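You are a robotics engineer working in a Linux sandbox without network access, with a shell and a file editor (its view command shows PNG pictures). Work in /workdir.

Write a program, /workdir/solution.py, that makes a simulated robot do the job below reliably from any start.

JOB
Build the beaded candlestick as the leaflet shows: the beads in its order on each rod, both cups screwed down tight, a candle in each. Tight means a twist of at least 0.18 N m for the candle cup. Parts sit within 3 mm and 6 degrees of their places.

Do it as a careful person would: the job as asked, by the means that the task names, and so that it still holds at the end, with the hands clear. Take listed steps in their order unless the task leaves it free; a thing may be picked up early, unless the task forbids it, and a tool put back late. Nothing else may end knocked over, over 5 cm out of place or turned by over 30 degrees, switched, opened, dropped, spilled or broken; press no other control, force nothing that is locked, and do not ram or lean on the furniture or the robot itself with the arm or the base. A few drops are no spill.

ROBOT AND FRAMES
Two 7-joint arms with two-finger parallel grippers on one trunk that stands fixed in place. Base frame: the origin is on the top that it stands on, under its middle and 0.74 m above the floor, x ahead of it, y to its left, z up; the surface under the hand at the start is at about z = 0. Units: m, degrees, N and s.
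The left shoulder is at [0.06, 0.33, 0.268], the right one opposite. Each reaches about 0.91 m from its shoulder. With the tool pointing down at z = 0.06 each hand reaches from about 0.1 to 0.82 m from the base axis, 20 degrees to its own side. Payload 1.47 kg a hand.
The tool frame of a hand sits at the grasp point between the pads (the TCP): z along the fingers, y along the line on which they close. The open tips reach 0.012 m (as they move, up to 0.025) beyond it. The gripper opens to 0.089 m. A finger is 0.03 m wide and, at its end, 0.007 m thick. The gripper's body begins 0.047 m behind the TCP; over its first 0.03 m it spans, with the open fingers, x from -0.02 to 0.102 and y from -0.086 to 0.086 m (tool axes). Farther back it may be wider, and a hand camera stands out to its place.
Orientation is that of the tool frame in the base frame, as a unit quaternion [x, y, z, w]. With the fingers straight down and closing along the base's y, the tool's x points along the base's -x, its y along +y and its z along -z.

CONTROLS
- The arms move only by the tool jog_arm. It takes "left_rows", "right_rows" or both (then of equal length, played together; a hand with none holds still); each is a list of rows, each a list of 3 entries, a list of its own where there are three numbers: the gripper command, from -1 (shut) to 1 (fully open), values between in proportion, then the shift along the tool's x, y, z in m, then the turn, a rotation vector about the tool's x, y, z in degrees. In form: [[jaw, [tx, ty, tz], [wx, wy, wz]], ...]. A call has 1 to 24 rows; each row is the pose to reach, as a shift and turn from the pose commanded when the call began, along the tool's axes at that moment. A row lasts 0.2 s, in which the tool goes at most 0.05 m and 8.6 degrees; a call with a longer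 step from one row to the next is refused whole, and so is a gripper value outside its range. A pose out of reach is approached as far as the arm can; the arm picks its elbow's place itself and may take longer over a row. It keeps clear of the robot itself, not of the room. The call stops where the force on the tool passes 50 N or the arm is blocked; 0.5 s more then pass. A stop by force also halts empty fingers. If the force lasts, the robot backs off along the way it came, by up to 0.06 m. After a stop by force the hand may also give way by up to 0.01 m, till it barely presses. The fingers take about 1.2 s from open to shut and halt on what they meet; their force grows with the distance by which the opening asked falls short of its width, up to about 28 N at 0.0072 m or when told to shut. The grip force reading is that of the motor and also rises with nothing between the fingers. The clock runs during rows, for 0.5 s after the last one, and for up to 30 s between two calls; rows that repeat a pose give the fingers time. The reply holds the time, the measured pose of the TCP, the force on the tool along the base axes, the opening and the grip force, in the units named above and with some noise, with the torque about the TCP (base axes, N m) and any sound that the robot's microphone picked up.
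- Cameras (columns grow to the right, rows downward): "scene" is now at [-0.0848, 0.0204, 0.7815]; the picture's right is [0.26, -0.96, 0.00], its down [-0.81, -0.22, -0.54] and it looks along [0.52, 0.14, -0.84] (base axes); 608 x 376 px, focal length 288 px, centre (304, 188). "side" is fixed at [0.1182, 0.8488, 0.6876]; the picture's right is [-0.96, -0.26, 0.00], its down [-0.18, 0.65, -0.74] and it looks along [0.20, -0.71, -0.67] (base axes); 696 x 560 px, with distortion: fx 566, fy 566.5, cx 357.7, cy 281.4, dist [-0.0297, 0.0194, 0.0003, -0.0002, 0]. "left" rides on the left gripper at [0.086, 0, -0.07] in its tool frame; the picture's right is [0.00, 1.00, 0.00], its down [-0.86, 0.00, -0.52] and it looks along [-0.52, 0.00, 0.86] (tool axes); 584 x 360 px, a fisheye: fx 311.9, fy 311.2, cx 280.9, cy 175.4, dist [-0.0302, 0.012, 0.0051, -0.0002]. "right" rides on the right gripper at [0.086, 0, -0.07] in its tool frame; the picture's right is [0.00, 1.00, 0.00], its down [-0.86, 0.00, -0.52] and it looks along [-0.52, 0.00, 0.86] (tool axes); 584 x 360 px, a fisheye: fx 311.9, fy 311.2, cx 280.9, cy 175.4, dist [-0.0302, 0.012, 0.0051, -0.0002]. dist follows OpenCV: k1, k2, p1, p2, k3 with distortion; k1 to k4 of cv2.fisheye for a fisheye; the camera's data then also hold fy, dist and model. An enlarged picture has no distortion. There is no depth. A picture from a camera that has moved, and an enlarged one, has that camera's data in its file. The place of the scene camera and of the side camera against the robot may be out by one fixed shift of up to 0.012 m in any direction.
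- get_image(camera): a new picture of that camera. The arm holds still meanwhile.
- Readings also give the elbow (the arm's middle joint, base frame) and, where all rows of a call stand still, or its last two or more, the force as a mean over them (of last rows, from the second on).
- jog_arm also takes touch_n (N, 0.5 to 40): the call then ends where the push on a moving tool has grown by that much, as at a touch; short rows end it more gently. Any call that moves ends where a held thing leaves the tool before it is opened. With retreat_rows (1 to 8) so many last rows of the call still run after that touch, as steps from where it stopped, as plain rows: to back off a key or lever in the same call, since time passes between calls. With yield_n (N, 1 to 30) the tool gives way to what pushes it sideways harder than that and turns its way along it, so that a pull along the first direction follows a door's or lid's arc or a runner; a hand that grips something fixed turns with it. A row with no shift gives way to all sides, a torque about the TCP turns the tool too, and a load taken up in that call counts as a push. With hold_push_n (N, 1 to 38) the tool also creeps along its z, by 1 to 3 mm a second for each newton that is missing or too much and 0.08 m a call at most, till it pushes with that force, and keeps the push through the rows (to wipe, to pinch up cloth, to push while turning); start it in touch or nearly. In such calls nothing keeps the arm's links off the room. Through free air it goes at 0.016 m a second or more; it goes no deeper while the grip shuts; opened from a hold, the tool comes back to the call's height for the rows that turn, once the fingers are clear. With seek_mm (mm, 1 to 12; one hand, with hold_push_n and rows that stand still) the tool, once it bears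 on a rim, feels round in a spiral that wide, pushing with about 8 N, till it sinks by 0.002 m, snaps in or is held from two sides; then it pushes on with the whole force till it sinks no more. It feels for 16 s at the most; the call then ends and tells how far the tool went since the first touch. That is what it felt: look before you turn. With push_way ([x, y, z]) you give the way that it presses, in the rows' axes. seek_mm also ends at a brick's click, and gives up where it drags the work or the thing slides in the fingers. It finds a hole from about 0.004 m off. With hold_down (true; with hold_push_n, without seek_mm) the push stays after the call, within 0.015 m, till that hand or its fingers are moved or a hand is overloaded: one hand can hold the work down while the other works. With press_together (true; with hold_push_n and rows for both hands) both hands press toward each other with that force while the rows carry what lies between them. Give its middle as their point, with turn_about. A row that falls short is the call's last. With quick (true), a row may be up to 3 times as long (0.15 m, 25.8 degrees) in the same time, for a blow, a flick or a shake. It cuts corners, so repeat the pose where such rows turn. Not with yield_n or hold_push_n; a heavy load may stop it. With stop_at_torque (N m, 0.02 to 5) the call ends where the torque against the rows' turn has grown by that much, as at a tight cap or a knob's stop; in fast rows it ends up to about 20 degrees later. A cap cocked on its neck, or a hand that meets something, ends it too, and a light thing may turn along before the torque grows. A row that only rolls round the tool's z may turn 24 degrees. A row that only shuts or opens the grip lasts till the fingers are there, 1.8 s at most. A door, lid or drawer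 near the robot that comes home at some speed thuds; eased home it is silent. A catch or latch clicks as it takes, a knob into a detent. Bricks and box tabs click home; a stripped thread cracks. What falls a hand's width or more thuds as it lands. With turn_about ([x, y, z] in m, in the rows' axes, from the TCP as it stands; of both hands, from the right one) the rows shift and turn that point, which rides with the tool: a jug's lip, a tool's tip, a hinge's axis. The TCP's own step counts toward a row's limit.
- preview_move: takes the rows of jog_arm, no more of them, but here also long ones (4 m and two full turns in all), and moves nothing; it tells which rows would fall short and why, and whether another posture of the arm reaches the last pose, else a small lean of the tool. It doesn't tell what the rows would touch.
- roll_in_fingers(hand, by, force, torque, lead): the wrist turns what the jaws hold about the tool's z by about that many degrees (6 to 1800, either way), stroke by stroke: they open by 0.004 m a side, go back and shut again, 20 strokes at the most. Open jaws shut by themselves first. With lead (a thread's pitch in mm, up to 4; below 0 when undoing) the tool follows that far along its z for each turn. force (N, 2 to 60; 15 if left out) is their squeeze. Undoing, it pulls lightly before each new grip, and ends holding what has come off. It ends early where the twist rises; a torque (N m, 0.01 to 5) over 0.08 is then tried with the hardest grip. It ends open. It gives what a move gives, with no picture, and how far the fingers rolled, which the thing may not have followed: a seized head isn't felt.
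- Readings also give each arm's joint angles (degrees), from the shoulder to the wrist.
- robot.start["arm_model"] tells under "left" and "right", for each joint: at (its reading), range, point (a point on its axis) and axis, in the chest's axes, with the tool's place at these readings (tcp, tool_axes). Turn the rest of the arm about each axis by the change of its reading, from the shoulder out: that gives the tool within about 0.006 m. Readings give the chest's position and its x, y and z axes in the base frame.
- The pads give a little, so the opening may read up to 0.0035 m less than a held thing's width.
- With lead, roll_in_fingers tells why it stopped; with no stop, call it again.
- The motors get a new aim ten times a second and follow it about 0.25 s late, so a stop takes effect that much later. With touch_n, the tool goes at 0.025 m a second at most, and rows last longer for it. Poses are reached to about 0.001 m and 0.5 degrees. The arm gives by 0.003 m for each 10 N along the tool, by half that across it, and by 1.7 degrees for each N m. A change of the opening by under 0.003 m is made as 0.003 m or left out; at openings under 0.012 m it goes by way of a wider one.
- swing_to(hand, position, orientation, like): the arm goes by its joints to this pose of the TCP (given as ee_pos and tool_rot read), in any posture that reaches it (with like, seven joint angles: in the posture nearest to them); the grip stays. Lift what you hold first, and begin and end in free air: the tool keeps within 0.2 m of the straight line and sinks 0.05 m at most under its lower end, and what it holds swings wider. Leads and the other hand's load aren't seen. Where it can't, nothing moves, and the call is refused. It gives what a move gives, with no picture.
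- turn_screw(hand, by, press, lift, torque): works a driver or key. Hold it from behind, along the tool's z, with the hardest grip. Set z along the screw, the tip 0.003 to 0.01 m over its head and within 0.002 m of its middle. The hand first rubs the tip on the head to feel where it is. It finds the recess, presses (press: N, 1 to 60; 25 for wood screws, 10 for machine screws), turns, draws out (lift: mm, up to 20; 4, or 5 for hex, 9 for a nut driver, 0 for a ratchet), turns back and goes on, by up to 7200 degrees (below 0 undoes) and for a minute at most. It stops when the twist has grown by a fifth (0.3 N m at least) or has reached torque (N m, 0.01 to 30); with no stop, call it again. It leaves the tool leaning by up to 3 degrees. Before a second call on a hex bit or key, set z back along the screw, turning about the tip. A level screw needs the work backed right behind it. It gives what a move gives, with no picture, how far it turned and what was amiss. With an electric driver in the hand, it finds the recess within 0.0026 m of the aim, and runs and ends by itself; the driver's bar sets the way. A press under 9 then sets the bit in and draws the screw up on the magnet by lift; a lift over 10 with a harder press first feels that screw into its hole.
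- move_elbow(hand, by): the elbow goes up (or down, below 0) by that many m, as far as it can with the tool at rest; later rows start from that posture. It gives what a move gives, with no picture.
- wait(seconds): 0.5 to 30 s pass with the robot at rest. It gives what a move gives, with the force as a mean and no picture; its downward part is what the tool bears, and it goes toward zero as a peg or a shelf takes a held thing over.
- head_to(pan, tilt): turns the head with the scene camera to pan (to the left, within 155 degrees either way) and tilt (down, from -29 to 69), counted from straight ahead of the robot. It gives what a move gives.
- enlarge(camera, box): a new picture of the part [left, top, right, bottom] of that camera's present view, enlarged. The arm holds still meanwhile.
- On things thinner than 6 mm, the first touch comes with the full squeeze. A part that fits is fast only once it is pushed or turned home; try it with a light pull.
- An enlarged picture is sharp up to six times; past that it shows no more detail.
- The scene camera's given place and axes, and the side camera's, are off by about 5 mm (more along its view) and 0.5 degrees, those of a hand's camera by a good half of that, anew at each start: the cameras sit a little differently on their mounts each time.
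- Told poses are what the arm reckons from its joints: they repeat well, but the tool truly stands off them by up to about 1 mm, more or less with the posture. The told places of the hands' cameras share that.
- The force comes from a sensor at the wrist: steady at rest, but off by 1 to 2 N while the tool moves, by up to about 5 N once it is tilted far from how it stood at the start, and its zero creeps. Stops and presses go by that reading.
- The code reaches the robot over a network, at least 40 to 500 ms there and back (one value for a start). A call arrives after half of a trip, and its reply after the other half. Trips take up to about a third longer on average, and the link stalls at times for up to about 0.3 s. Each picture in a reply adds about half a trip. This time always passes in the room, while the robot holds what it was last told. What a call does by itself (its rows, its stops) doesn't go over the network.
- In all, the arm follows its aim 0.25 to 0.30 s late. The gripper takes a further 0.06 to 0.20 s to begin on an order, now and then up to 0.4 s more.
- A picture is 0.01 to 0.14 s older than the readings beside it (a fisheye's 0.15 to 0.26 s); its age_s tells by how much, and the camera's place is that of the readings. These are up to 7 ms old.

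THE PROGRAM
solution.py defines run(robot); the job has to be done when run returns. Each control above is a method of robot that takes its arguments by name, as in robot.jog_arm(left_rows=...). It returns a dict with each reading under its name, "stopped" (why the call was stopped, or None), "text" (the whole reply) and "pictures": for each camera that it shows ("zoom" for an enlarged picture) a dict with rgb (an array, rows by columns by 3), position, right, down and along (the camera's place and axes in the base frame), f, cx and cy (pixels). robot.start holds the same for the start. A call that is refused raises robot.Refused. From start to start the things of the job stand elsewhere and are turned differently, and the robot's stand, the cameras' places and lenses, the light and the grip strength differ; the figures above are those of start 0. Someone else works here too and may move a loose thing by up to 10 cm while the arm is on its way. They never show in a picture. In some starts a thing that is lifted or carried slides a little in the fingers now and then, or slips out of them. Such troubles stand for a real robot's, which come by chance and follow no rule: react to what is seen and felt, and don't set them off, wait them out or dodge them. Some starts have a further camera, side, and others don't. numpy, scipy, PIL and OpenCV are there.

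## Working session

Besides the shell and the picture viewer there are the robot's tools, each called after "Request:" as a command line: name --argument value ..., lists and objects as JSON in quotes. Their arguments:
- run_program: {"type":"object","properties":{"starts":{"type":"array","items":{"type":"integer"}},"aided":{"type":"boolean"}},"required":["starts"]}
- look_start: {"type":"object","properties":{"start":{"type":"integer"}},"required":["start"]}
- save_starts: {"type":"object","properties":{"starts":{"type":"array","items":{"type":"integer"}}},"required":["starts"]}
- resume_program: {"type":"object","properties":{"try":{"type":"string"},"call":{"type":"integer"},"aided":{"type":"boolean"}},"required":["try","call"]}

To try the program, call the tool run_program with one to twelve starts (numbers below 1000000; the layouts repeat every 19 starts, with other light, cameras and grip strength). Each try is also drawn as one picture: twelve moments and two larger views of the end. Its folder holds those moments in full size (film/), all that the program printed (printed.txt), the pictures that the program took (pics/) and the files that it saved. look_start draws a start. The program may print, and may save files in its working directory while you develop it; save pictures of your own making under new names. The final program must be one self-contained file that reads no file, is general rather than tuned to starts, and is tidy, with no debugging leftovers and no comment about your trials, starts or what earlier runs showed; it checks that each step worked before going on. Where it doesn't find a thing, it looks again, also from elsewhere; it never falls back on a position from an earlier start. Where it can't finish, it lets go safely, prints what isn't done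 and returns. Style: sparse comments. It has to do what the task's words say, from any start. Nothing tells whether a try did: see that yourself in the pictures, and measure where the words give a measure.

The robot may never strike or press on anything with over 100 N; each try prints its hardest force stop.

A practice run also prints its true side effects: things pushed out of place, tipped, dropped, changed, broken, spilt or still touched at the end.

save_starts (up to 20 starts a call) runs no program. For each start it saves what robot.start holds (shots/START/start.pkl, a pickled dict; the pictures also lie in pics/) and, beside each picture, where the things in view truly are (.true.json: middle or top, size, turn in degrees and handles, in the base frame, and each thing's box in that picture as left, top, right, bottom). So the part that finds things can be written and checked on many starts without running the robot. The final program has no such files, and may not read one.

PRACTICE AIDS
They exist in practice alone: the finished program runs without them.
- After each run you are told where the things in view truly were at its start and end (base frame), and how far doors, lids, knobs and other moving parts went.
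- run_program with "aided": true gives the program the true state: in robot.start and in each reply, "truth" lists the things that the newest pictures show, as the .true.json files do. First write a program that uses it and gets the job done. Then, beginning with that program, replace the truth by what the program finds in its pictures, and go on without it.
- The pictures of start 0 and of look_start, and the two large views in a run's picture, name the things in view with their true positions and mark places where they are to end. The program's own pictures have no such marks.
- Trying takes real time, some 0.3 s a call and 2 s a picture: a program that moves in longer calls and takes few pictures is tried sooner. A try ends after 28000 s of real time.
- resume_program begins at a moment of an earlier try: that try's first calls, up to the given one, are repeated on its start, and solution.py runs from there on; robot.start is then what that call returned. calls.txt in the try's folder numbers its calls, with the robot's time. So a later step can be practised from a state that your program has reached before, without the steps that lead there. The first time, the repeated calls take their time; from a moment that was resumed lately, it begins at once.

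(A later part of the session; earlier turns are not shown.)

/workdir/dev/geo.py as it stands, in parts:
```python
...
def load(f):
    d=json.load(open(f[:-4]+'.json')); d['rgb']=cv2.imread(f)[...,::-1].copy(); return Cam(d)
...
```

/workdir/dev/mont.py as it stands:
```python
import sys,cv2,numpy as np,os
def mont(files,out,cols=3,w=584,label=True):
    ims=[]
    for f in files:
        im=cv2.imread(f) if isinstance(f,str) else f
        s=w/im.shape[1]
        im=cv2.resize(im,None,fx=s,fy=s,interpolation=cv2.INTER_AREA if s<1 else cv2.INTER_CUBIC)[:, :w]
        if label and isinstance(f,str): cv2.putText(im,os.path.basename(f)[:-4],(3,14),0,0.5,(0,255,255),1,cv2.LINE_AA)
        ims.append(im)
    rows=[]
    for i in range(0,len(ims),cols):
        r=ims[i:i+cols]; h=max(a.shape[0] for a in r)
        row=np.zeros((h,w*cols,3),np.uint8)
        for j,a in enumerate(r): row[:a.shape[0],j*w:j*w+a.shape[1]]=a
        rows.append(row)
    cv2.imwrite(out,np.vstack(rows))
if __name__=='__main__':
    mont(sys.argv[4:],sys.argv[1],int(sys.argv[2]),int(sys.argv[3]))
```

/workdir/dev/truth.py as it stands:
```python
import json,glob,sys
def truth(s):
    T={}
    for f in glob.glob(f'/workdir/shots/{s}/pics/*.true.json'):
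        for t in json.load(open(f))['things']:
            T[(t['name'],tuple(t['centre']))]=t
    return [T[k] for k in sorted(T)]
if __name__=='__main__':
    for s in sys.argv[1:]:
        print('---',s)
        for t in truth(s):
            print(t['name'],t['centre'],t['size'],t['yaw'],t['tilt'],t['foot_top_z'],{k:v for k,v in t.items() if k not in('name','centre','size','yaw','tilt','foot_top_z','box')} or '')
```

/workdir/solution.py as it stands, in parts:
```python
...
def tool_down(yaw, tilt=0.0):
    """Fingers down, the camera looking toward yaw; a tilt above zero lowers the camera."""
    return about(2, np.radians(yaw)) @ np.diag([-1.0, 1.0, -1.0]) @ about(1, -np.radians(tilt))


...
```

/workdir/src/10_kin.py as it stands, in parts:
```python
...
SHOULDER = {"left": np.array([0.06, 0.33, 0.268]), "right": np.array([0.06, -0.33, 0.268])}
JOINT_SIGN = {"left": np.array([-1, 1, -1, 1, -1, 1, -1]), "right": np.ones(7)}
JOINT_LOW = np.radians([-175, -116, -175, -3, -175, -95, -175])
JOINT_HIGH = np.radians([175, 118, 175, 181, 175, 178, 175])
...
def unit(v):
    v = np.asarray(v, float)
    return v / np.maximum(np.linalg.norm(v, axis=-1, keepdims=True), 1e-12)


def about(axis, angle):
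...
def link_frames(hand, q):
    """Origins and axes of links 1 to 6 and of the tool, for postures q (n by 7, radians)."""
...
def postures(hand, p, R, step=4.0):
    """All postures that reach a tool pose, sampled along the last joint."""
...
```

View /workdir/view/b.png

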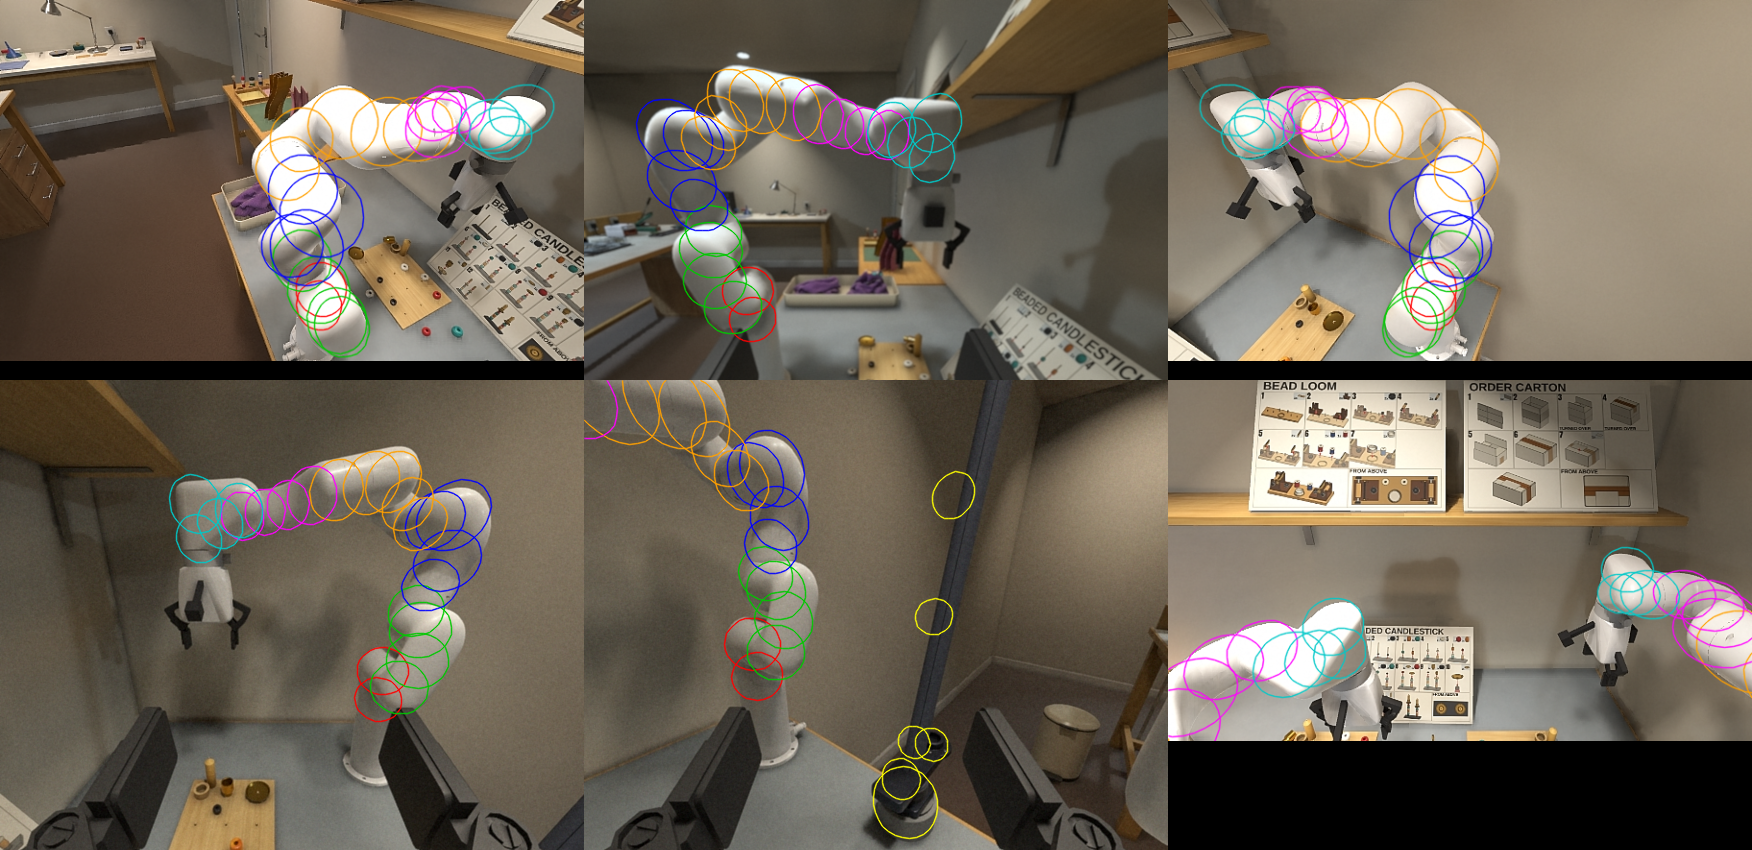

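```bash
cd /workdir
python3 - <<'E'
import pickle,numpy as np
from scipy.spatial.transform import Rotation as Rot
A=[]
for s in range(19):
    d=pickle.load(open(f'shots/{s}/start.pkl','rb'))
    for h in('left','right'):
        c=d['pictures'][h]; R=Rot.from_quat(d[h+'_tool_rot']).as_matrix()
        A.append(np.r_[R.T@(c['position']-d[h+'_ee_pos']),R.T@c['along']])
A=np.array(A); print(A.mean(0),A.std(0),np.degrees(np.arctan2(-A[:,3],A[:,5])).mean())
E
cat > src/20_space.py <<'E'


# ---------------------------------------------------------------- free space

# link, x, y, z, radius; the left arm mirrors y
LINK_BALLS = np.array([
    (0, 0, 0, -0.07, 0.05), (0, 0, 0, 0, 0.052),
    (1, 0, 0.075, 0, 0.05), (1, 0, 0.08, 0.06, 0.05), (1, 0, 0.07, 0.12, 0.052), (1, 0, 0, 0.14, 0.05),
    (2, -0.0525, 0, -0.10, 0.048), (2, -0.035, 0.015, -0.06, 0.048), (2, 0, 0.045, 0, 0.048), (2, 0, 0, 0, 0.046),
    (3, 0, -0.05, 0, 0.046), (3, -0.04, -0.06, 0.02, 0.046), (3, -0.0775, -0.04, 0.05, 0.048),
    (3, -0.0775, 0, 0.11, 0.046), (3, -0.0775, 0, 0.17, 0.046),
    (4, 0, 0, -0.13, 0.044), (4, 0, -0.04, -0.09, 0.04), (4, 0, -0.065, -0.045, 0.04), (4, 0, -0.06, 0, 0.043),
    (5, 0, 0, 0, 0.043), (5, -0.076, 0, -0.012, 0.046), (5, -0.076, 0, 0.045, 0.041), (5, -0.035, 0, 0.02, 0.04),
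])
BALL_LINK = LINK_BALLS[:, 0].astype(int)
TRUNK_BALLS = np.array(
    [(0.06, y, z, 0.051) for y in (0.33, -0.33) for z in np.arange(0.02, 0.19, 0.027)]
    + [(0.06 + 0.054 * math.cos(a), y + 0.054 * math.sin(a), 0.002, 0.011)
       for y in (0.33, -0.33) for a in np.arange(0, 6.28, 0.2)]
    + [(-0.02, 0.33, 0.04, 0.04), (-0.02, -0.33, 0.04, 0.04)]
    + [(0, 0, 0.01, 0.048), (0, 0, 0.045, 0.05), (0.02, 0, 0.1, 0.04), (-0.03, 0, 0.1, 0.04), (-0.09, 0, 0.1, 0.04)]
    + [(-0.02 - 0.16 * (z - 0.1), 0, z, 0.035) for z in np.arange(0.14, 0.75, 0.04)]
    + [(-0.1, 0, 0.8, 0.09)])
CORNERS = np.array([(x, y, z) for x in (-1, 1) for y in (-1, 1) for z in (-1, 1)], float)
FULL_OPEN = 0.089
PAD_HALF = 0.016


def tip_reach(width):
    """How far the finger tips stand beyond the TCP at an opening."""
    return math.sqrt(0.055 ** 2 - ((width - 0.018) / 2) ** 2) - 0.0299


def hand_boxes(width, shut_to=None):
    """Middles and half sizes of boxes round the hand; the first two are the pads, swept down to shut_to."""
    inner = width if shut_to is None else shut_to
    tip, back, w = max(tip_reach(width), tip_reach(inner)), tip_reach(width), width / 2
    finger = [
        (-PAD_HALF, PAD_HALF, inner / 2, w + 0.007, back - 0.042, tip),
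        (-0.0095, 0.0095, inner / 2 + 0.007, w + 0.0145, back - 0.052, tip - 0.008),
        (-0.014, 0.014, min(inner / 2 + 0.002, 0.014), w + 0.016, -0.05, tip - 0.041),
        (-0.008, 0.008, inner / 2 + 0.012, w + 0.032, back - 0.075, tip - 0.051),
        (-0.008, 0.008, 0.045, min(w + 0.051, 0.087), back - 0.1, tip - 0.062),
    ]
    boxes = [(x0, x1, s * y0, s * y1, z0, z1) for x0, x1, y0, y1, z0, z1 in finger for s in (1, -1)] + [
        (-0.026, 0.026, -0.051, 0.051, -0.08, -0.047), (-0.036, 0.036, -0.05, 0.05, -0.18, -0.08),
        (-0.054, -0.026, -0.016, 0.016, -0.114, -0.077), (0.073, 0.107, -0.021, 0.021, -0.094, -0.058),
        (0.03, 0.08, -0.008, 0.008, -0.12, -0.078),
    ]
    boxes = np.array(boxes).reshape(-1, 3, 2)
    return boxes.mean(2), np.abs(boxes[..., 1] - boxes[..., 0]) / 2


def box_distance(points, middle, half):
    d = np.abs(points - middle) - half
    return np.sqrt((np.maximum(d, 0) ** 2).sum(-1)) + np.minimum(d.max(-1), 0)


def boxes_to_balls(p, R, boxes, balls):
    """Least gap between the hand's boxes at n poses and balls (m by 4, or n by m by 4)."""
    gap = np.full(len(p), 1.0)
    if balls.shape[-2]:
        local = ((balls[..., :3] - p[:, None]) @ R).astype(np.float32)
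        for middle, half in zip(*np.float32(boxes)):
            gap = np.minimum(gap, (box_distance(local, middle, half) - balls[..., 3]).min(1))
    return gap


def ball_gaps(a, b):
    """Least gap between two sets of balls, for each of n postures."""
    if not b.shape[-2]:
        return np.full(len(a), 1.0)
    d = np.linalg.norm(a[:, :, None, :3] - b[..., None, :, :3], axis=-1)
    return (d - a[:, :, None, 3] - b[..., None, :, 3]).min((1, 2))


def arm_balls(hand, origins, axes):
    centres = LINK_BALLS[:, 1:4] * (1, 1 if hand == "right" else -1, 1)
    at = np.stack([origins[k] + axes[k] @ c for k, c in zip(BALL_LINK, centres)], 1)
    return np.concatenate([at, np.broadcast_to(LINK_BALLS[:, 4:], at.shape[:2] + (1,))], 2)


def whole_arm_balls(hand, q, width):
    origins, axes = link_frames(hand, q)
    local = [(0, 0, z, 0.052) for z in (-0.08, -0.12, -0.16)] + [(0.09, 0, -0.076, 0.03), (0.055, 0, -0.1, 0.02)]
    for s in (1, -1):
        local += [(0, s * (width / 2 + 0.005), z, 0.022) for z in (0.008, -0.02)] + [(0, s * 0.058, -0.06, 0.032)]
    local = np.array(local)
    hand_balls = np.column_stack([origins[6][0] + local[:, :3] @ axes[6][0].T, local[:, 3]])
    return np.vstack([arm_balls(hand, origins, axes)[0], hand_balls])


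class Slab:
    """A flat box on the table: a parts board or the candlestick's base plate."""

    def __init__(self, middle, yaw, half, top):
        self.middle, self.yaw, self.half, self.top = np.array(middle, float), yaw, np.array(half, float), top

    def local(self, points):
        return (points[..., :2] - self.middle) @ about(2, self.yaw)[:2, :2]

    def world(self, xy, z):
        xy = self.middle + np.asarray(xy) @ about(2, self.yaw)[:2, :2].T
        return np.concatenate([xy, np.full(xy.shape[:-1] + (1,), z)], -1)

    def outside(self, points):
        return box_distance(self.local(points), 0, self.half)

    def gap(self, points):
        a, b = self.outside(points), points[..., 2] - self.top
        return np.hypot(np.maximum(a, 0), np.maximum(b, 0)) + np.minimum(np.maximum(a, b), 0)

    def rim(self, spacing):
        """Points along the top's edges, and the edges' directions."""
        corners = self.world(self.half * [(1, 1), (-1, 1), (-1, -1), (1, -1)], self.top)
        points, ways = [], []
        for a, b in zip(corners, np.roll(corners, -1, 0)):
            t = np.linspace(0, 1, int(np.linalg.norm(b - a) / spacing) + 1, endpoint=False)[:, None]
            points.append(a + t * (b - a))
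            ways.append(unit(b - a) + 0 * t)
        return np.vstack(points), np.vstack(ways)


class Room:
    """The walls, the shelf over the back of the table and the leaflet's stand."""

    SHELF_DEPTH, SHELF_Z = 0.265, 0.645
    LEAFLET_LEAN, LEAFLET_TOP = math.radians(29.6), 0.268

    def __init__(self, side_wall, back_wall, leaflet):
        self.side_wall, self.back_wall, self.leaflet = side_wall, back_wall, leaflet

    def leaflet_gap(self, points):
        x, y, z = np.moveaxis(points, -1, 0)
        front, right, left = self.leaflet
        face = (front - x) * math.cos(self.LEAFLET_LEAN) + z * math.sin(self.LEAFLET_LEAN)
        return np.maximum(np.maximum(face, z - self.LEAFLET_TOP), np.maximum(right - y, y - left))

    def gap(self, points):
        x, y, z = np.moveaxis(points, -1, 0)
        shelf = np.maximum(self.back_wall - self.SHELF_DEPTH - x, self.SHELF_Z - z)
        brackets = np.maximum(self.back_wall - 0.04 - x, 0.45 - z)
        far_end = np.maximum(self.side_wall + 1.25 - y, z - 0.12)
        return np.minimum.reduce([y - self.side_wall, self.back_wall - x, shelf, brackets, far_end,
                                  self.leaflet_gap(points)])


class Space:
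    """What one arm has to keep clear of."""

    def __init__(self, hand, room, slabs, things, other_arm):
        self.hand, self.room, self.slabs, self.things = hand, room, slabs, things
        self.robot = np.vstack([TRUNK_BALLS, other_arm])
        own = np.hypot(*(self.robot[:, :2] - SHOULDER[hand][:2]).T) < 0.09
        self.foreign = self.robot[~(own & (self.robot[:, 2] < 0.2))]
        self.tall = things[things[:, 2] + things[:, 3] > 0.05]

    def hand_gap(self, p, R, boxes):
        """Gap between the hand at n poses and everything but its own arm."""
        corners = (boxes[0][:, None] + CORNERS * boxes[1][:, None]).reshape(-1, 3)
        corners = p[:, None] + corners @ R.transpose(0, 2, 1)
        gap = np.minimum(corners[..., 2], self.room.gap(corners) - 0.005)
        for slab in self.slabs:
            gap = np.minimum(gap, slab.gap(corners))
        gap = gap.min(1)
        low, high = corners.min(1), corners.max(1)
        balls = np.vstack([self.things, self.robot + (0, 0, 0, 0.006)])
        for start in range(0, len(p), 24):
            part = slice(start, start + 24)
            near = ((balls[:, :3] + balls[:, 3:] + 0.03 > low[part].min(0))
                    & (balls[:, :3] - balls[:, 3:] - 0.03 < high[part].max(0))).all(1)
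            gap[part] = np.minimum(gap[part], boxes_to_balls(p[part], R[part], boxes, balls[near]))
        return np.minimum(gap, 0.03)

    def arm_gap(self, q, boxes):
        """Gap between the links at n postures and everything, the arm's own hand included."""
        origins, axes = link_frames(self.hand, q)
        balls = arm_balls(self.hand, origins, axes)
        moving, far = balls[:, BALL_LINK >= 1], balls[:, BALL_LINK >= 3]
        gap = (np.minimum(self.room.gap(moving[..., :3]), moving[..., 2] - 0.04) - moving[..., 3]).min(1) - 0.01
        return np.minimum.reduce([
            gap, ball_gaps(moving, self.foreign) - 0.01, ball_gaps(far, self.robot), ball_gaps(far, self.tall[::3]) - 0.01,
            ball_gaps(balls[:, BALL_LINK >= 4], balls[:, BALL_LINK <= 1]),
            boxes_to_balls(origins[6], axes[6], boxes, balls[:, BALL_LINK <= 3])])

    def path_gap(self, q, boxes):
        origins, axes = link_frames(self.hand, q)
        return np.minimum(self.arm_gap(q, boxes) + 0.008, self.hand_gap(origins[6], axes[6], boxes))


def jacobian(hand, q):
    origins, axes = link_frames(hand, q)
    spin = np.stack([axes[k][:, :, 1 if k % 2 else 2] for k in range(7)], 1) * JOINT_SIGN[hand][:, None]
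    lever = origins[6][:, None] - np.stack(origins, 1)
    return np.concatenate([np.cross(spin, lever), 0.3 * spin], 2).transpose(0, 2, 1), origins[6], axes[6]


def follow_line(hand, q, p, R):
    """The postures that a straight move of the tool to p, R passes through, or None."""
    _, (p0,), (R0,) = jacobian(hand, q)
    turn = Rotation.from_matrix(R @ R0.T).as_rotvec()
    steps = int(max(np.linalg.norm(p - p0) / 0.015, np.linalg.norm(turn) / 0.1)) + 1
    path = [q]
    for t in np.arange(1, steps + 1) / steps:
        aim = Rotation.from_rotvec(turn * t).as_matrix() @ R0
        for _ in range(2):
            (J,), (at,), (axes,) = jacobian(hand, q)
            error = np.r_[p0 + t * (p - p0) - at, 0.3 * Rotation.from_matrix(aim @ axes.T).as_rotvec()]
            q = q + J.T @ np.linalg.solve(J @ J.T + 1e-5 * np.eye(6), error)
        if np.abs(error).max() > 0.004 or (q < JOINT_LOW + 0.03).any() or (q > JOINT_HIGH - 0.02).any():
            return None
        path.append(q)
    return np.array(path)


def ranked_postures(space, p, R, boxes, near):
    """Clear postures for a tool pose with their costs, the best first."""
    q = postures(space.hand, p, R, 6.0)
    slack = np.minimum(q - JOINT_LOW, JOINT_HIGH - q) + (0, 0, 0, 0.1, 0, 0, 0)
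    keep = (slack.min(1) > 0.14) & (link_frames(space.hand, q)[0][2][:, 2] > 0.3)
    q, slack = q[keep], slack[keep]
    if not len(q):
        return q, np.zeros(0)
    agility = np.linalg.svd(jacobian(space.hand, q)[0], compute_uv=False)[:, -1]
    cost = (np.abs(q - near) @ (0.15, 0.15, 0.15, 0.1, 0.12, 0.1, 0.05) + 0.15 * np.abs(q[:, [2, 4]]).sum(1)
            + 2 * np.maximum(0.4 - slack, 0).sum(1) + 20 * np.maximum(0.07 - agility, 0))
    order = np.argsort(cost)[:60]
    order = order[agility[order] > 0.025]
    q, cost = q[order], cost[order]
    if not len(q):
        return q, cost
    gap = space.arm_gap(q, boxes)
    cost = cost + 30 * np.maximum(0.03 - gap, 0)
    order = [i for i in np.argsort(cost) if gap[i] > 0.004]
    return q[order], cost[order]


def joint_route(space, start, goal, boxes, rng):
    """Postures from start to goal that are joined by clear straight lines of the joints, or None."""
    ends = space.path_gap(np.array([start, goal]), boxes)

    def clear(a, b):
        q = np.linspace(a, b, int(np.abs(b - a).max() / 0.06) + 2)
        need = np.minimum.reduce([np.full(len(q), 0.022)] + [
            gap - 0.002 + 0.03 * np.abs(q - end).max(1) for gap, end in zip(ends, (start, goal))])
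        return all((space.path_gap(q[i::4], boxes) >= need[i::4]).all() for i in range(min(4, len(q))))

    if clear(start, goal):
        return [start, goal]
    trees = [[(start, None)], [(goal, None)]]
    for attempt in range(500):
        grow, other = trees[attempt % 2], trees[1 - attempt % 2]
        spread = min(0.25 + attempt / 120, 1.3)
        aim = np.clip(start + rng.random() * (goal - start) + rng.normal(0, spread, 7), JOINT_LOW + 0.1, JOINT_HIGH - 0.1)
        parent = min(grow, key=lambda node: np.linalg.norm(node[0] - aim))
        aim = parent[0] + (aim - parent[0]) * min(1, 1.0 / np.abs(aim - parent[0]).max())
        if not clear(parent[0], aim):
            continue
        grow.append((aim, parent))
        link = min(other, key=lambda node: np.linalg.norm(node[0] - aim))
        if clear(aim, link[0]):
            route = []
            for node in (grow[-1], link) if attempt % 2 == 0 else (link, grow[-1]):
                route.reverse()
                while node:
                    route.append(node[0])
                    node = node[1]
            short = [0]
            while short[-1] < len(route) - 1:
                i = short[-1]
                short.append(next(j for j in range(len(route) - 1, i, -1) if j == i + 1 or clear(route[i], route[j])))
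            return [route[i] for i in short]
    return None
E
```

```text
[ 8.63694807e-02 -9.23545778e-05 -7.03322731e-02 -5.16968821e-01
  3.20711252e-04  8.56015551e-01] [0.00052115 0.00052261 0.00032986 0.00087435 0.00109571 0.00052807] 31.128809319107265
```

```bash
cd /workdir; cat > src/30_view.py <<'E'


# ---------------------------------------------------------------- pictures

MOUNT_AT = np.array([0.0864, 0.0, -0.0703])
MOUNT_AXES = np.array([[0, 1, 0], [-0.856, 0, -0.517], [-0.517, 0, 0.856]])
FISHEYE_SIZE = (584, 360)


def sample(image, uv, nearest=False):
    flat = np.clip(uv, -9, 9999).astype(np.float32).reshape(-1, 2)
    count = len(flat)
    grid = np.concatenate([flat, np.zeros((-count % 512 or 512, 2), np.float32)]).reshape(-1, 512, 2)
    values = cv2.remap(image, grid, None, cv2.INTER_NEAREST if nearest else cv2.INTER_LINEAR)
    return values.reshape(grid.shape[0] * 512, -1)[:count].reshape(uv.shape[:-1] + image.shape[2:])


def tones(rgb):
    """Log brightness, redness and yellowness."""
    r, g, b = np.moveaxis(np.log(np.asarray(rgb, np.float32) + 10), -1, 0)
    return np.stack([(r + g + b) / 3, r - g, g - b], -1)


class View:
    """An enlarged picture with its camera; offset is the camera's true shift and turn in its own axes."""

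    def __init__(self, picture, offset=np.zeros(6)):
        self.picture = picture
        self.rgb = np.ascontiguousarray(picture["rgb"])
        self.f, self.middle = picture["f"], np.array([picture["cx"], picture["cy"]])
        self.told_at = np.array(picture["position"], float)
        self.told_axes = Rotation.from_matrix([picture["right"], picture["down"], picture["along"]]).as_matrix()
        self.tool_axes = Rotation.from_matrix(self.told_axes.T @ MOUNT_AXES).as_matrix()
        self.tool_at = self.told_at - self.tool_axes @ MOUNT_AT
        self.open = np.ones(self.rgb.shape[:2], np.uint8)
        self.cache = {}
        self.correct(offset)

    def correct(self, offset):
        self.at = self.told_at + offset[:3] @ self.told_axes
        self.axes = Rotation.from_rotvec(offset[3:]).as_matrix().T @ self.told_axes

    def project(self, points):
        c = (points - self.at) @ self.axes.T
        return self.middle + self.f * c[..., :2] / np.maximum(c[..., 2:], 1e-4)

    def ray(self, uv):
        xy = (np.asarray(uv, float) - self.middle) / self.f
        return unit(np.concatenate([xy, np.ones(xy.shape[:-1] + (1,))], -1) @ self.axes)

    def on_level(self, uv, z):
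        ray = self.ray(uv)
        return self.at + ray * (z - self.at[2]) / ray[..., 2:]

    def scale(self, point):
        """Pixels for each metre at a point."""
        return self.f / max((point - self.at) @ self.axes[2], 0.02)

    def shows(self, points):
        return sample(self.open, self.project(points), True) > 0

    def hide(self, points):
        ahead = (points - self.at) @ self.axes[2] > 0.015
        if ahead.sum() > 2:
            hull = cv2.convexHull(np.clip(self.project(points[ahead]), -2e4, 2e4).astype(np.int32))
            cv2.fillConvexPoly(self.open, hull, 0)

    def hide_balls(self, balls):
        shell = unit(np.array([(x, y, z) for x in (-1, 0, 1) for y in (-1, 0, 1) for z in (-1, 0, 1) if x or y or z]))
        for ball in balls:
            if np.linalg.norm(ball[:3] - self.at) > ball[3] + 0.03:
                self.hide(ball[:3] + 1.05 * ball[3] * shell)

    def hide_hand(self, width, margin=0.0007):
        for middle, half in list(zip(*hand_boxes(width)))[:11]:
            self.hide(self.tool_at + (middle + CORNERS * (half + margin)) @ self.tool_axes.T)

    def tones(self, blur):
        if ("tones", blur) not in self.cache:
            self.cache["tones", blur] = cv2.GaussianBlur(tones(self.rgb), (0, 0), blur)
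        return self.cache["tones", blur]

    def contrast(self, blur):
        """The colour gradient's structure tensor, scaled to the height of a step."""
        if ("contrast", blur) not in self.cache:
            image = cv2.GaussianBlur(tones(self.rgb), (0, 0), blur) * np.float32([1, 1.3, 1]) * 2.5 * math.hypot(blur, 1)
            gx, gy = (cv2.Sobel(image, -1, *order, scale=1 / 8) for order in ((1, 0), (0, 1)))
            self.cache["contrast", blur] = np.dstack([(gx * gx).sum(2), (gx * gy).sum(2), (gy * gy).sum(2)])
        return self.cache["contrast", blur]

    def normals(self, points, ways):
        uv = self.project(points)
        along = unit(self.project(points + 1e-4 * ways) - uv)
        return uv, along[..., ::-1] * (-1, 1)

    def edge(self, uv, normal, blur):
        """How strong an edge lies across the normals at these pixels."""
        xx, xy, yy = np.moveaxis(sample(self.contrast(blur), uv), -1, 0)
        nx, ny = np.float32(normal[..., 0]), np.float32(normal[..., 1])
        across = np.maximum(xx * nx * nx + 2 * xy * nx * ny + yy * ny * ny, 0)
        return np.maximum(np.sqrt(across) - np.sqrt(np.maximum(xx + yy - across, 0)), 0)

    def blur_for(self, point, size):
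        return min((1.0, 1.5, 2.2, 3.3, 5.0, 7.5, 11.0), key=lambda b: abs(math.log(b / (size * self.scale(point)))))


def edge_support(views, outline_for, size):
    """For n guesses, the mean edge strength (0 to 1) along their outlines, and how many views' worth of them show."""
    total, seen = 0.0, 0.0
    for view in views:
        points, ways = outline_for(view)
        uv, normal = view.normals(points, ways)
        strength = view.edge(uv, normal, view.blur_for(points.reshape(-1, 3)[0], size))
        shown = sample(view.open, uv, True)
        total = total + (shown * strength ** 2 / (strength ** 2 + 0.12 ** 2)).mean(-1)
        seen = seen + shown.mean(-1)
    return total / (seen + 0.15), seen


def nearest_edges(view, points, ways, reach, size):
    """Pixels, normals, signed steps to the best edge within reach (m), and the trust in each."""
    uv, normal = view.normals(points, ways)
    middle = points.mean(0)
    blur = view.blur_for(middle, size)
    pixels = max(reach * view.scale(middle), 2.0)
    steps = np.linspace(-pixels, pixels, 2 * int(min(1.5 * pixels / blur, 12)) + 5)
    line = uv[:, None] + steps[:, None] * normal[:, None]
    strength = view.edge(line, normal[:, None], blur)
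    peak = (strength[:, 1:-1] >= strength[:, :-2]) & (strength[:, 1:-1] >= strength[:, 2:])
    trust = strength[:, 1:-1] ** 2 / (strength[:, 1:-1] ** 2 + 0.1 ** 2) * peak
    best = (trust * strength[:, 1:-1] ** 0.15 * np.exp(-(steps[1:-1] / pixels) ** 2)).argmax(1)
    rows = np.arange(len(uv))
    a, b, c = (strength[rows, best + k] for k in range(3))
    step = steps[best + 1] + np.clip((c - a) / np.maximum(4 * b - 2 * a - 2 * c, 1e-6), -1, 1) * (steps[1] - steps[0])
    shown = sample(view.open, line, True)[rows, best + 1] * sample(view.open, uv, True)
    return uv, normal, step, trust[rows, best] * shown


def fit_edges(views, outline_for, sigma, reaches, slack=None, prior=None):
    """Fits parameters so that outline_for(view, x) lies on edges.

    sigma is each parameter's expected spread, slack how far (m) each view may be off as a whole, prior gives further
    scaled residuals. Returns the parameters, the share of the outline that found an edge, and their spread.
    """
    sigma = np.asarray(sigma, float)
    n = len(sigma)
    slack = np.full(len(views), 1e-5) if slack is None else np.asarray(slack, float)
    x, shifts = np.zeros(n), np.zeros((len(views), 2))
    for reach in reaches:
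        A, b, hits, seen = [], [], 0.0, 0.0
        for k, view in enumerate(views):
            points, ways, moved = outline_for(view, x)
            scale = view.scale(points.mean(0))
            drift = shifts[k] @ view.axes[:2]
            uv, normal, step, trust = nearest_edges(view, points + drift, ways, reach, reach / 4)
            rows = np.zeros((len(uv), n + shifts.size))
            for i, dx in enumerate(np.eye(n) * 1e-6):
                rows[:, i] = ((view.project(moved(x + dx) + drift) - uv) * normal).sum(1) * 1e6 / scale
            rows[:, n + 2 * k:n + 2 * k + 2] = normal
            noise = max(reach / 2.5, 0.7 / scale)
            A.append(rows * (np.sqrt(trust) / noise)[:, None])
            b.append(np.stack([step / scale / noise, np.sqrt(trust)]))
            hits += (trust * (np.abs(step) < max(0.6 * reach * scale, 1.2))).sum()
            seen += sample(view.open, uv, True).sum()
        A, (miss, root) = np.vstack(A), np.hstack(b)
        spread = np.r_[sigma, np.repeat(slack, 2)]
        B, c = np.diag(1 / spread), -np.r_[x, shifts.ravel()] / spread
        if prior:
            extra = np.stack([(prior(x + dx) - prior(x)) * 1e6 for dx in np.eye(n) * 1e-6], 1)
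            B, c = np.vstack([B, np.pad(extra, ((0, 0), (0, shifts.size)))]), np.r_[c, -prior(x)]
        weight = np.ones(len(miss))
        for _ in range(4):
            H = A.T @ (A * weight[:, None]) + B.T @ B
            change = np.linalg.solve(H, A.T @ (weight * miss * root) + B.T @ c)
            weight = 1 / (1 + (miss - A @ change / np.maximum(root, 1e-6)) ** 2 * 2) ** 2
        x, shifts = x + change[:n], shifts + change[n:].reshape(-1, 2)
    return x, hits / (seen + 10), np.sqrt(np.diag(np.linalg.inv(H))[:n])


def rigid_outline(points_for, pivot, freedom):
    """Outlines for fit_edges of a body that shifts and turns about pivot; freedom (6 by n) picks the ways."""
    def outline_for(view, x):
        def motion(x):
            twist = freedom @ x
            return pivot + twist[:3], Rotation.from_rotvec(twist[3:]).as_matrix()

        def moved(x):
            at, R = motion(x)
            return at + rest @ R.T

        at, R = motion(x)
        points, ways = points_for(view, at, R)
        rest = (points - at) @ R
        return points, ways, moved
    return outline_for


def best_step(profile, span):
    """Where a profile rises most from the span before to the span after."""
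    profile = np.nan_to_num(profile, nan=np.nanmedian(profile))
    rise = np.convolve(profile, np.r_[np.ones(span), -np.ones(span)] / span, "valid")
    return rise.argmax() + span, rise.max()


def find_room(views):
    """The walls from where the grey top ends, and the leaflet from its outline."""
    def warmth(across, along, flip):
        a, b = np.meshgrid(across, along, indexing="ij")
        points = np.stack([b, a, 0 * a] if flip else [a, b, 0 * a], -1)
        values = np.hstack([np.where(v.shows(points), sample(v.tones(1.0), v.project(points))[..., 1:].sum(-1), np.nan)
                            for v in views])
        known = np.isfinite(values).sum(1) > 8
        return np.where(known, np.nanmedian(np.where(known[:, None], values, 0), 1), np.nan)

    ys = np.arange(-0.38, -0.68, -0.002)
    step, side_rise = best_step(warmth(ys, np.arange(0.2, 0.55, 0.004), True), 8)
    side_wall = ys[step]
    xs = np.arange(0.5, 0.86, 0.002)
    step, back_rise = best_step(warmth(xs, np.r_[side_wall + 0.05:side_wall + 0.36:0.004, 0.56:0.72:0.004], False), 12)
    back_wall = xs[step]

    rise = Room.LEAFLET_TOP * np.array([math.tan(Room.LEAFLET_LEAN), 0, 1])
    t = np.linspace(0, 1, 30)[:, None]
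    points = np.vstack([t * (0, 0.418, 0), 0.7 * t * rise, 0.7 * t * rise + (0, 0.418, 0)])
    ways = unit(np.vstack([0 * t + (0, 1, 0), 0 * t + rise, 0 * t + rise]))
    grid = np.mgrid[-0.1:0.04:0.003, -0.11:0.11:0.003, 0:1].reshape(3, -1).T
    corners = grid + (back_wall - 0.223, side_wall + 0.478, 0)
    support, _ = edge_support(views, lambda view: (corners[:, None] + points, ways), 0.003)
    front, right, _ = corners[(support - 1.2 * np.linalg.norm(grid, axis=1)).argmax()]
    return Room(side_wall, back_wall, (front, right, right + 0.418)), min(side_rise, back_rise) > 0.03
E
cat > dev/src.py <<'E'
import glob,sys
sys.path.insert(0,'/workdir/dev')
for _f in sorted(glob.glob('/workdir/src/*.py')): exec(compile(open(_f).read(),_f,'exec'))
import pickle,time
from mont import mont
from truth import truth
np.set_printoptions(precision=4,suppress=True,linewidth=200)
E
cat > dev/t.py <<'E'
from src import *
for s in range(19):
    d=pickle.load(open(f'shots/{s}/start.pkl','rb'))
    v=View(d['pictures']['scene'])
    for h in('left','right'): v.hide_balls(whole_arm_balls(h,np.radians(d[h+'_joint angles']),0.089))
    t=time.time(); r,ok=find_room([v])
    ap=min((arm_balls('right',*link_frames('right',np.radians(d['right_joint angles'])))[0]@[0,1,0,-1]))
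    print(s,ok,np.round([r.side_wall,r.back_wall,*r.leaflet,r.back_wall-r.leaflet[0],r.leaflet[1]-r.side_wall,ap-r.side_wall],3),round(time.time()-t,1))
E
python3 dev/t.py
```

```text
0 True [-0.52   0.736  0.518 -0.038  0.38   0.218  0.482  0.021] 0.1
1 True [-0.494  0.648  0.433 -0.039  0.379  0.215  0.455  0.032] 0.1
2 True [-0.466  0.65   0.423 -0.011  0.407  0.227  0.455  0.004] 0.1
3 True [-0.536  0.71   0.477 -0.09   0.328  0.233  0.446  0.025] 0.1
4 True [-0.55   0.694  0.473 -0.065  0.353  0.221  0.485  0.04 ] 0.1
5 True [-0.522  0.594  0.382 -0.103  0.315  0.212  0.419  0.01 ] 0.1
6 True [-0.48   0.65   0.423 -0.043  0.375  0.227  0.437  0.019] 0.1
7 True [-0.488  0.616  0.392 -0.045  0.373  0.224  0.443  0.029] 0.1
8 True [-0.492  0.742  0.533  0.008  0.426  0.209  0.5    0.04 ] 0.1
9 True [-0.528  0.662  0.435 -0.079  0.339  0.227  0.449  0.012] 0.1
10 True [-0.518  0.608  0.381 -0.021  0.397  0.227  0.497  0.002] 0.1
11 True [-0.536  0.692  0.474 -0.09   0.328  0.218  0.446  0.019] 0.1
12 True [-0.482  0.678  0.466 -0.042  0.376  0.212  0.44   0.025] 0.1
13 True [-0.474  0.636  0.421 -0.058  0.36   0.215  0.416  0.016] 0.1
14 True [-0.466  0.646  0.431 -0.083  0.335  0.215  0.383  0.008] 0.1
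15 True [-0.472  0.65   0.426 -0.017  0.401  0.224  0.455  0.01 ] 0.1
16 True [-0.456  0.588  0.37  -0.046  0.372  0.218  0.41   0.022] 0.1
17 True [-0.482  0.68   0.459 -0.09   0.328  0.221  0.392  0.023] 0.1
18 True [-0.522  0.672  0.451 -0.085  0.333  0.221  0.437  0.029] 0.1
```

```bash
cd /workdir; cat > src/50_rig.py <<'E'


# ---------------------------------------------------------------- moving and looking

HANDS = ("left", "right")


class Trouble(Exception):
    """A step didn't work; the caller looks again and tries another way."""


def other(hand):
    return HANDS[hand == "left"]


class Rig:
    """The robot, with the poses and openings that it was last told."""

    def __init__(self, robot):
        self.robot, self.state = robot, robot.start
        self.aim = {hand: self.pose(hand) for hand in HANDS}
        self.opening = {hand: self.width(hand) for hand in HANDS}
        self.offset = {camera: np.zeros(6) for camera in HANDS + ("scene",)}
        self.rng = np.random.default_rng(0)

    def call(self, name, **arguments):
        try:
            reply = getattr(self.robot, name)(**arguments)
        except self.robot.Refused as refusal:
            raise Trouble(f"{name} was refused: {refusal}") from None
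        if "left_ee_pos" in reply:
            self.state = reply
        return reply

    def pose(self, hand):
        return np.array(self.state[hand + "_ee_pos"]), Rotation.from_quat(self.state[hand + "_tool_rot"]).as_matrix()

    def joints(self, hand):
        return np.radians(self.state[hand + "_joint angles"])

    def width(self, hand):
        return self.state[hand + "_gripper_width"]

    def force(self, hand):
        return np.array(self.state[hand + "_contact_force"])

    def balls(self, hand):
        return whole_arm_balls(hand, self.joints(hand), self.width(hand))

    def jaw(self, hand):
        return float(np.clip(2 * self.opening[hand] / FULL_OPEN - 1, -1, 1))

    def grip(self, hand, opening):
        self.opening[hand] = min(opening, FULL_OPEN)
        self.call("jog_arm", **{hand + "_rows": [[self.jaw(hand), [0, 0, 0], [0, 0, 0]]] * 2})
        return self.width(hand)

    def line(self, hand, p, R=None, speed=0.15, **options):
        """A straight move of the tool; returns why it was stopped, or None."""
        R = self.aim[hand][1] if R is None else R
        while True:
            p0, R0 = self.aim[hand]
            shift, turn = R0.T @ (p - p0), Rotation.from_matrix(R0.T @ R).as_rotvec(degrees=True)
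            count = int(max(np.linalg.norm(shift) / (0.2 * speed), np.linalg.norm(turn) / 7.5)) + 1
            shares = [min(i / count, 1) for i in range(1, min(count + 1, 24) + 1)]
            rows = [[self.jaw(hand), (shift * s).tolist(), (turn * s).tolist()] for s in shares]
            reply = self.call("jog_arm", **{hand + "_rows": rows}, **options)
            share = shares[-1]
            self.aim[hand] = p0 + share * (p - p0), R0 @ Rotation.from_rotvec(turn * share, degrees=True).as_matrix()
            missed = np.linalg.norm(self.pose(hand)[0] - self.aim[hand][0]) > 0.005
            if reply["stopped"] or missed:
                self.aim[hand] = self.pose(hand)
                return reply["stopped"] or "the arm fell short"
            if share == 1:
                return None

    def swing(self, space, goal, boxes):
        hand = space.hand
        route = joint_route(space, self.joints(hand), goal, boxes, self.rng)
        if route is None:
            raise Trouble("no clear way for the arm")
        legs = list(zip(route, route[1:]))
        while legs:
            a, b = legs.pop(0)
            origins, axes = link_frames(hand, np.linspace(a, b, 9))
            tcp = origins[6]
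            if (np.linalg.norm(tcp - np.linspace(tcp[0], tcp[-1], 9), axis=1).max() > 0.08
                    or tcp[:, 2].min() < tcp[[0, -1], 2].min() - 0.02):
                legs[:0] = [(a, (a + b) / 2), ((a + b) / 2, b)]
                continue
            reply = self.call("swing_to", hand=hand, position=tcp[-1].tolist(), like=np.degrees(b).tolist(),
                              orientation=Rotation.from_matrix(axes[6][-1]).as_quat().tolist())
            self.aim[hand] = tcp[-1], axes[6][-1]
            if reply["stopped"] or np.abs(self.joints(hand) - b).max() > 0.3:
                self.aim[hand] = self.pose(hand)
                raise Trouble(f"the swing went astray: {reply['stopped']}")

    def enlarge(self, camera, box):
        reply = self.call("enlarge", camera=camera, box=[int(round(edge)) for edge in box])
        view = View(reply["pictures"]["zoom"], self.offset[camera])
        view.camera = camera
        view.hide_balls(TRUNK_BALLS - (0, 0, 0, 0.003))
        for hand in HANDS:
            view.hide_balls(self.balls(hand)[:(BALL_LINK <= 4).sum() if hand == camera else None])
        if camera in HANDS:
            view.hide_hand(self.width(camera))
        return view

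    def look(self, hand, point, radius):
        """An enlarged picture of the ball round a point."""
        pixel, distance = fisheye_pixel(*self.pose(hand), point)
        half = max(312 * radius / distance, 44)
        pixel = np.clip(pixel, 12, np.subtract(FISHEYE_SIZE, 12))
        return self.enlarge(hand, np.r_[np.maximum(pixel - half, 0), np.minimum(pixel + half, FISHEYE_SIZE)])


def fisheye_pixel(p, R, point):
    c = MOUNT_AXES @ ((point - p) @ R - MOUNT_AT)
    angle = math.atan2(math.hypot(c[0], c[1]), c[2])
    return (281, 175) + 312 * angle * (1 - 0.025 * angle ** 2) * unit(c[:2]), np.linalg.norm(c)
E
cat > dev/rec.py <<'E'

# ---- dev recorder
import pickle, time, sys, traceback
class Rec:
    def __init__(s,robot):
        s.robot=robot; s.start=robot.start; s.Refused=robot.Refused; s.f=open('calls.pkl','wb'); s.n=0; s.txt=open('log.txt','w'); s.t0=time.time()
        s.dump('start',{},robot.start)
    def dump(s,name,k,r):
        r=dict(r); r['pictures']={c:{a:(cv2.imencode('.webp',b[...,::-1],[cv2.IMWRITE_WEBP_QUALITY,97])[1].tobytes() if a=='rgb' else b) for a,b in p.items()} for c,p in r.get('pictures',{}).items()}
        pickle.dump((name,k,r),s.f); s.f.flush()
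    def __getattr__(s,name):
        def f(**k):
            s.n+=1
            try: r=getattr(s.robot,name)(**k)
            except s.Refused as e:
                s.dump(name,k,{'refused':str(e)}); note('REFUSED',name,e); raise
            s.dump(name,k,r)
            if r.get('stopped'): note('stopped',name,r['stopped'][:110])
            for l in r['text'].split('\n'):
                if any(w in l for w in('sound','leant','hear','left the','thud','crack','click')): note('TEXT',l[:200])
            return r
        return f
REC=None
def note(*a):
    if REC: print('[%d %.0fs]'%(REC.n,time.time()-REC.t0),*a,file=REC.txt,flush=True)
    else: print(*a)
np.set_printoptions(precision=4,suppress=True,linewidth=200)
E
cat > dev/e.py <<'E'
def run(robot):
    global REC
    REC=Rec(robot); rig=Rig(REC)
    rig.call('head_to',pan=8,tilt=60)
    sv=rig.enlarge('scene',[60,40,548,342])
    room,ok=find_room([sv]); note('room',room.side_wall,room.back_wall,room.leaflet,ok)
    rig.enlarge('right',[0,0,300,300])
    room.side_wall=min(room.side_wall,(rig.balls('right')@[0,1,0,-1]).min())
    things=np.array([(x,y,0.1,0.09) for x in np.arange(0.15,0.5,0.05) for y in np.arange(0,0.3,0.05)])
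    def space(h): return Space(h,room,[],things,rig.balls(other(h)))
    def goto(h,poses):
        sp=space(h); B=hand_boxes(rig.width(h)); c=[]
        for p,R,pen in poses:
            if sp.hand_gap(p[None],R[None],B)[0]<0.015: continue
            Q,cost=ranked_postures(sp,p,R,B,rig.joints(h))
            if len(Q): c.append((cost[0]+pen,Q[0]))
        c.sort(key=lambda a:a[0])
        for cost,q in c[:4]:
            try: rig.swing(sp,q,B); note(h,round(cost,2),np.round(np.degrees(q)),rig.state[h+'_joint angles'],(rig.pose(h)[0]-rig.aim[h][0])*1000); return True
            except Trouble as e: note(e)
        note('FAILED',h,len(c))
    def park(h):
        s=1 if h=='left' else -1
        goto(h,[(np.array([x,s*y,z]),tool_down(yaw,t),3*(0.45-z)+3*(0.42-y)) for x in(0.2,0.26) for y in (0.3,0.35,0.42) for z in(0.3,0.42) for yaw in(0,60*s,-60*s) for t in(0,25)])
    def station(h,c):
        poses=[]
        for yaw in range(0,360,45):
            for t in(-31,-22):
                R=tool_down(yaw,t); poses.append((np.array(c)-R@MOUNT_AT,R,(t+31)*0.03))
        return goto(h,poses)
    def fingers(h):
        for w in(0.089,0.045,0.015):
            rig.grip(h,w); p,R=rig.pose(h)
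            for s in((1,-1) if w>0.05 else (0,)):
                rig.look(h,p+R@[0,s*(w/2+0.003),tip_reach(w)-0.016],0.03 if s else 0.04)
    x0=room.leaflet[0]-0.14
    park('right')
    for h,ys in(('left',(0.53,0.36,0.19)),('right',(0.04,-0.12,-0.27))):
        for i,y in enumerate(ys):
            if not station(h,[x0+0.04*(-1)**i,y,0.40]): continue
            if i==0: fingers(h); rig.grip(h,0.004)
            for b in([90,0,290,190],[272,0,472,190],[90,170,290,360],[272,170,472,360]): rig.enlarge(h,b)
        park(h)
E
cat > dev/build.sh <<'E'
#!/bin/bash
cd /workdir; cat src/*.py dev/rec.py ${1:-dev/e.py} > solution.py; python3 -c "import ast;ast.parse(open('solution.py').read())"
E
chmod +x dev/build.sh; dev/build.sh
```

```text
(no output)
```

Request:
run_program --starts '[1,16]'

```text
start 1: the program ran to its end; ended at 44 s after 56 calls; force stops 0; side effects: none; picture: runs/008_start1/film.png
truly, at the start (base frame, m): candlestick base middle [0.222, 0.148, 0.086], turned 121.0 degrees; spacer bead middle [0.312, 0.569, 0.009], turned 31.0 degrees; round bead middle [0.205, 0.004, 0.021], turned 123.0 degrees; disc bead middle [0.387, 0.464, 0.015], turned 115.0 degrees; barrel bead middle [0.18, -0.099, 0.011], turned -100.0 degrees; disc bead middle [0.283, 0.424, 0.015], turned 57.0 degrees; round bead middle [0.441, -0.087, 0.012], turned 167.0 degrees; small bead middle [0.357, 0.614, 0.011], turned -172.0 degrees; spacer bead middle [0.336, -0.022, 0.015], turned 140.0 degrees; drip dish middle [0.237, 0.566, 0.011], turned -74.0 degrees; beeswax candle middle [0.205, 0.437, 0.047], turned 4.0 degrees; spacer bead middle [0.344, 0.454, 0.015], turned -114.0 degrees; barrel bead middle [0.295, -0.057, 0.023], turned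 -90.0 degrees; disc bead middle [0.192, 0.312, 0.011], turned 157.0 degrees; small bead middle [0.334, 0.241, 0.01], turned -79.0 degrees; round bead middle [0.271, 0.282, 0.012], turned 87.0 degrees
truly, at the end (base frame, m): candlestick base middle [0.222, 0.148, 0.086], turned 121.0 degrees; spacer bead middle [0.312, 0.569, 0.009], turned 31.0 degrees; round bead middle [0.205, 0.004, 0.021], turned 123.0 degrees; disc bead middle [0.387, 0.464, 0.015], turned 115.0 degrees; barrel bead middle [0.18, -0.099, 0.011], turned -100.0 degrees; disc bead middle [0.283, 0.424, 0.015], turned 57.0 degrees; round bead middle [0.441, -0.087, 0.012], turned 167.0 degrees; small bead middle [0.357, 0.614, 0.011], turned -172.0 degrees; spacer bead middle [0.336, -0.022, 0.015], turned 140.0 degrees; drip dish middle [0.237, 0.566, 0.011], turned -74.0 degrees; beeswax candle middle [0.205, 0.437, 0.047], turned 4.0 degrees; spacer bead middle [0.344, 0.454, 0.015], turned -114.0 degrees; barrel bead middle [0.295, -0.057, 0.023], turned -90.0 degrees; disc bead middle [0.192, 0.312, 0.011], turned 157.0 degrees; small bead middle [0.334, 0.241, 0.01], turned -79.0 degrees; round bead middle [0.271, 0.282, 0.012], turned 87.0 degrees

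start 16: the program ran to its end; ended at 57 s after 60 calls; force stops 0; side effects: none; picture: runs/008_start16/film.png
truly, at the start (base frame, m): candlestick base middle [0.182, 0.145, 0.086], turned 2.0 degrees; spacer bead middle [0.222, 0.514, 0.015], turned -6.0 degrees; round bead middle [0.164, -0.031, 0.021], turned 139.0 degrees; disc bead middle [0.292, 0.566, 0.011], turned -179.0 degrees; barrel bead middle [0.192, -0.09, 0.023], turned -134.0 degrees; disc bead middle [0.198, 0.404, 0.015], turned 46.0 degrees; round bead middle [0.388, -0.139, 0.012], turned 20.0 degrees; small bead middle [0.285, 0.357, 0.019], turned 165.0 degrees; spacer bead middle [0.305, 0.0, 0.015], turned -90.0 degrees; drip dish middle [0.158, 0.525, 0.014], turned -144.0 degrees; beeswax candle middle [0.245, 0.611, 0.011], turned -180.0 degrees; spacer bead middle [0.175, 0.353, 0.015], turned 140.0 degrees; barrel bead middle [0.153, 0.014, 0.023], turned 85.0 degrees; disc bead middle [0.319, 0.476, 0.015], turned 115.0 degrees; small bead middle [0.206, 0.309, 0.019], turned 179.0 degrees; round bead middle [0.245, 0.33, 0.021], turned -90.0 degrees
truly, at the end (base frame, m): candlestick base middle [0.182, 0.145, 0.086], turned 2.0 degrees; spacer bead middle [0.222, 0.514, 0.015], turned -6.0 degrees; round bead middle [0.164, -0.031, 0.021], turned 139.0 degrees; disc bead middle [0.292, 0.566, 0.011], turned -179.0 degrees; barrel bead middle [0.192, -0.09, 0.023], turned -134.0 degrees; disc bead middle [0.198, 0.404, 0.015], turned 46.0 degrees; round bead middle [0.388, -0.139, 0.012], turned 20.0 degrees; small bead middle [0.285, 0.357, 0.019], turned 165.0 degrees; spacer bead middle [0.305, 0.0, 0.015], turned -90.0 degrees; drip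 dish middle [0.158, 0.525, 0.014], turned -144.0 degrees; beeswax candle middle [0.245, 0.611, 0.011], turned -180.0 degrees; spacer bead middle [0.175, 0.353, 0.015], turned 140.0 degrees; barrel bead middle [0.153, 0.014, 0.023], turned 85.0 degrees; disc bead middle [0.319, 0.476, 0.015], turned 115.0 degrees; small bead middle [0.206, 0.309, 0.019], turned 179.0 degrees; round bead middle [0.245, 0.33, 0.021], turned -90.0 degrees
```

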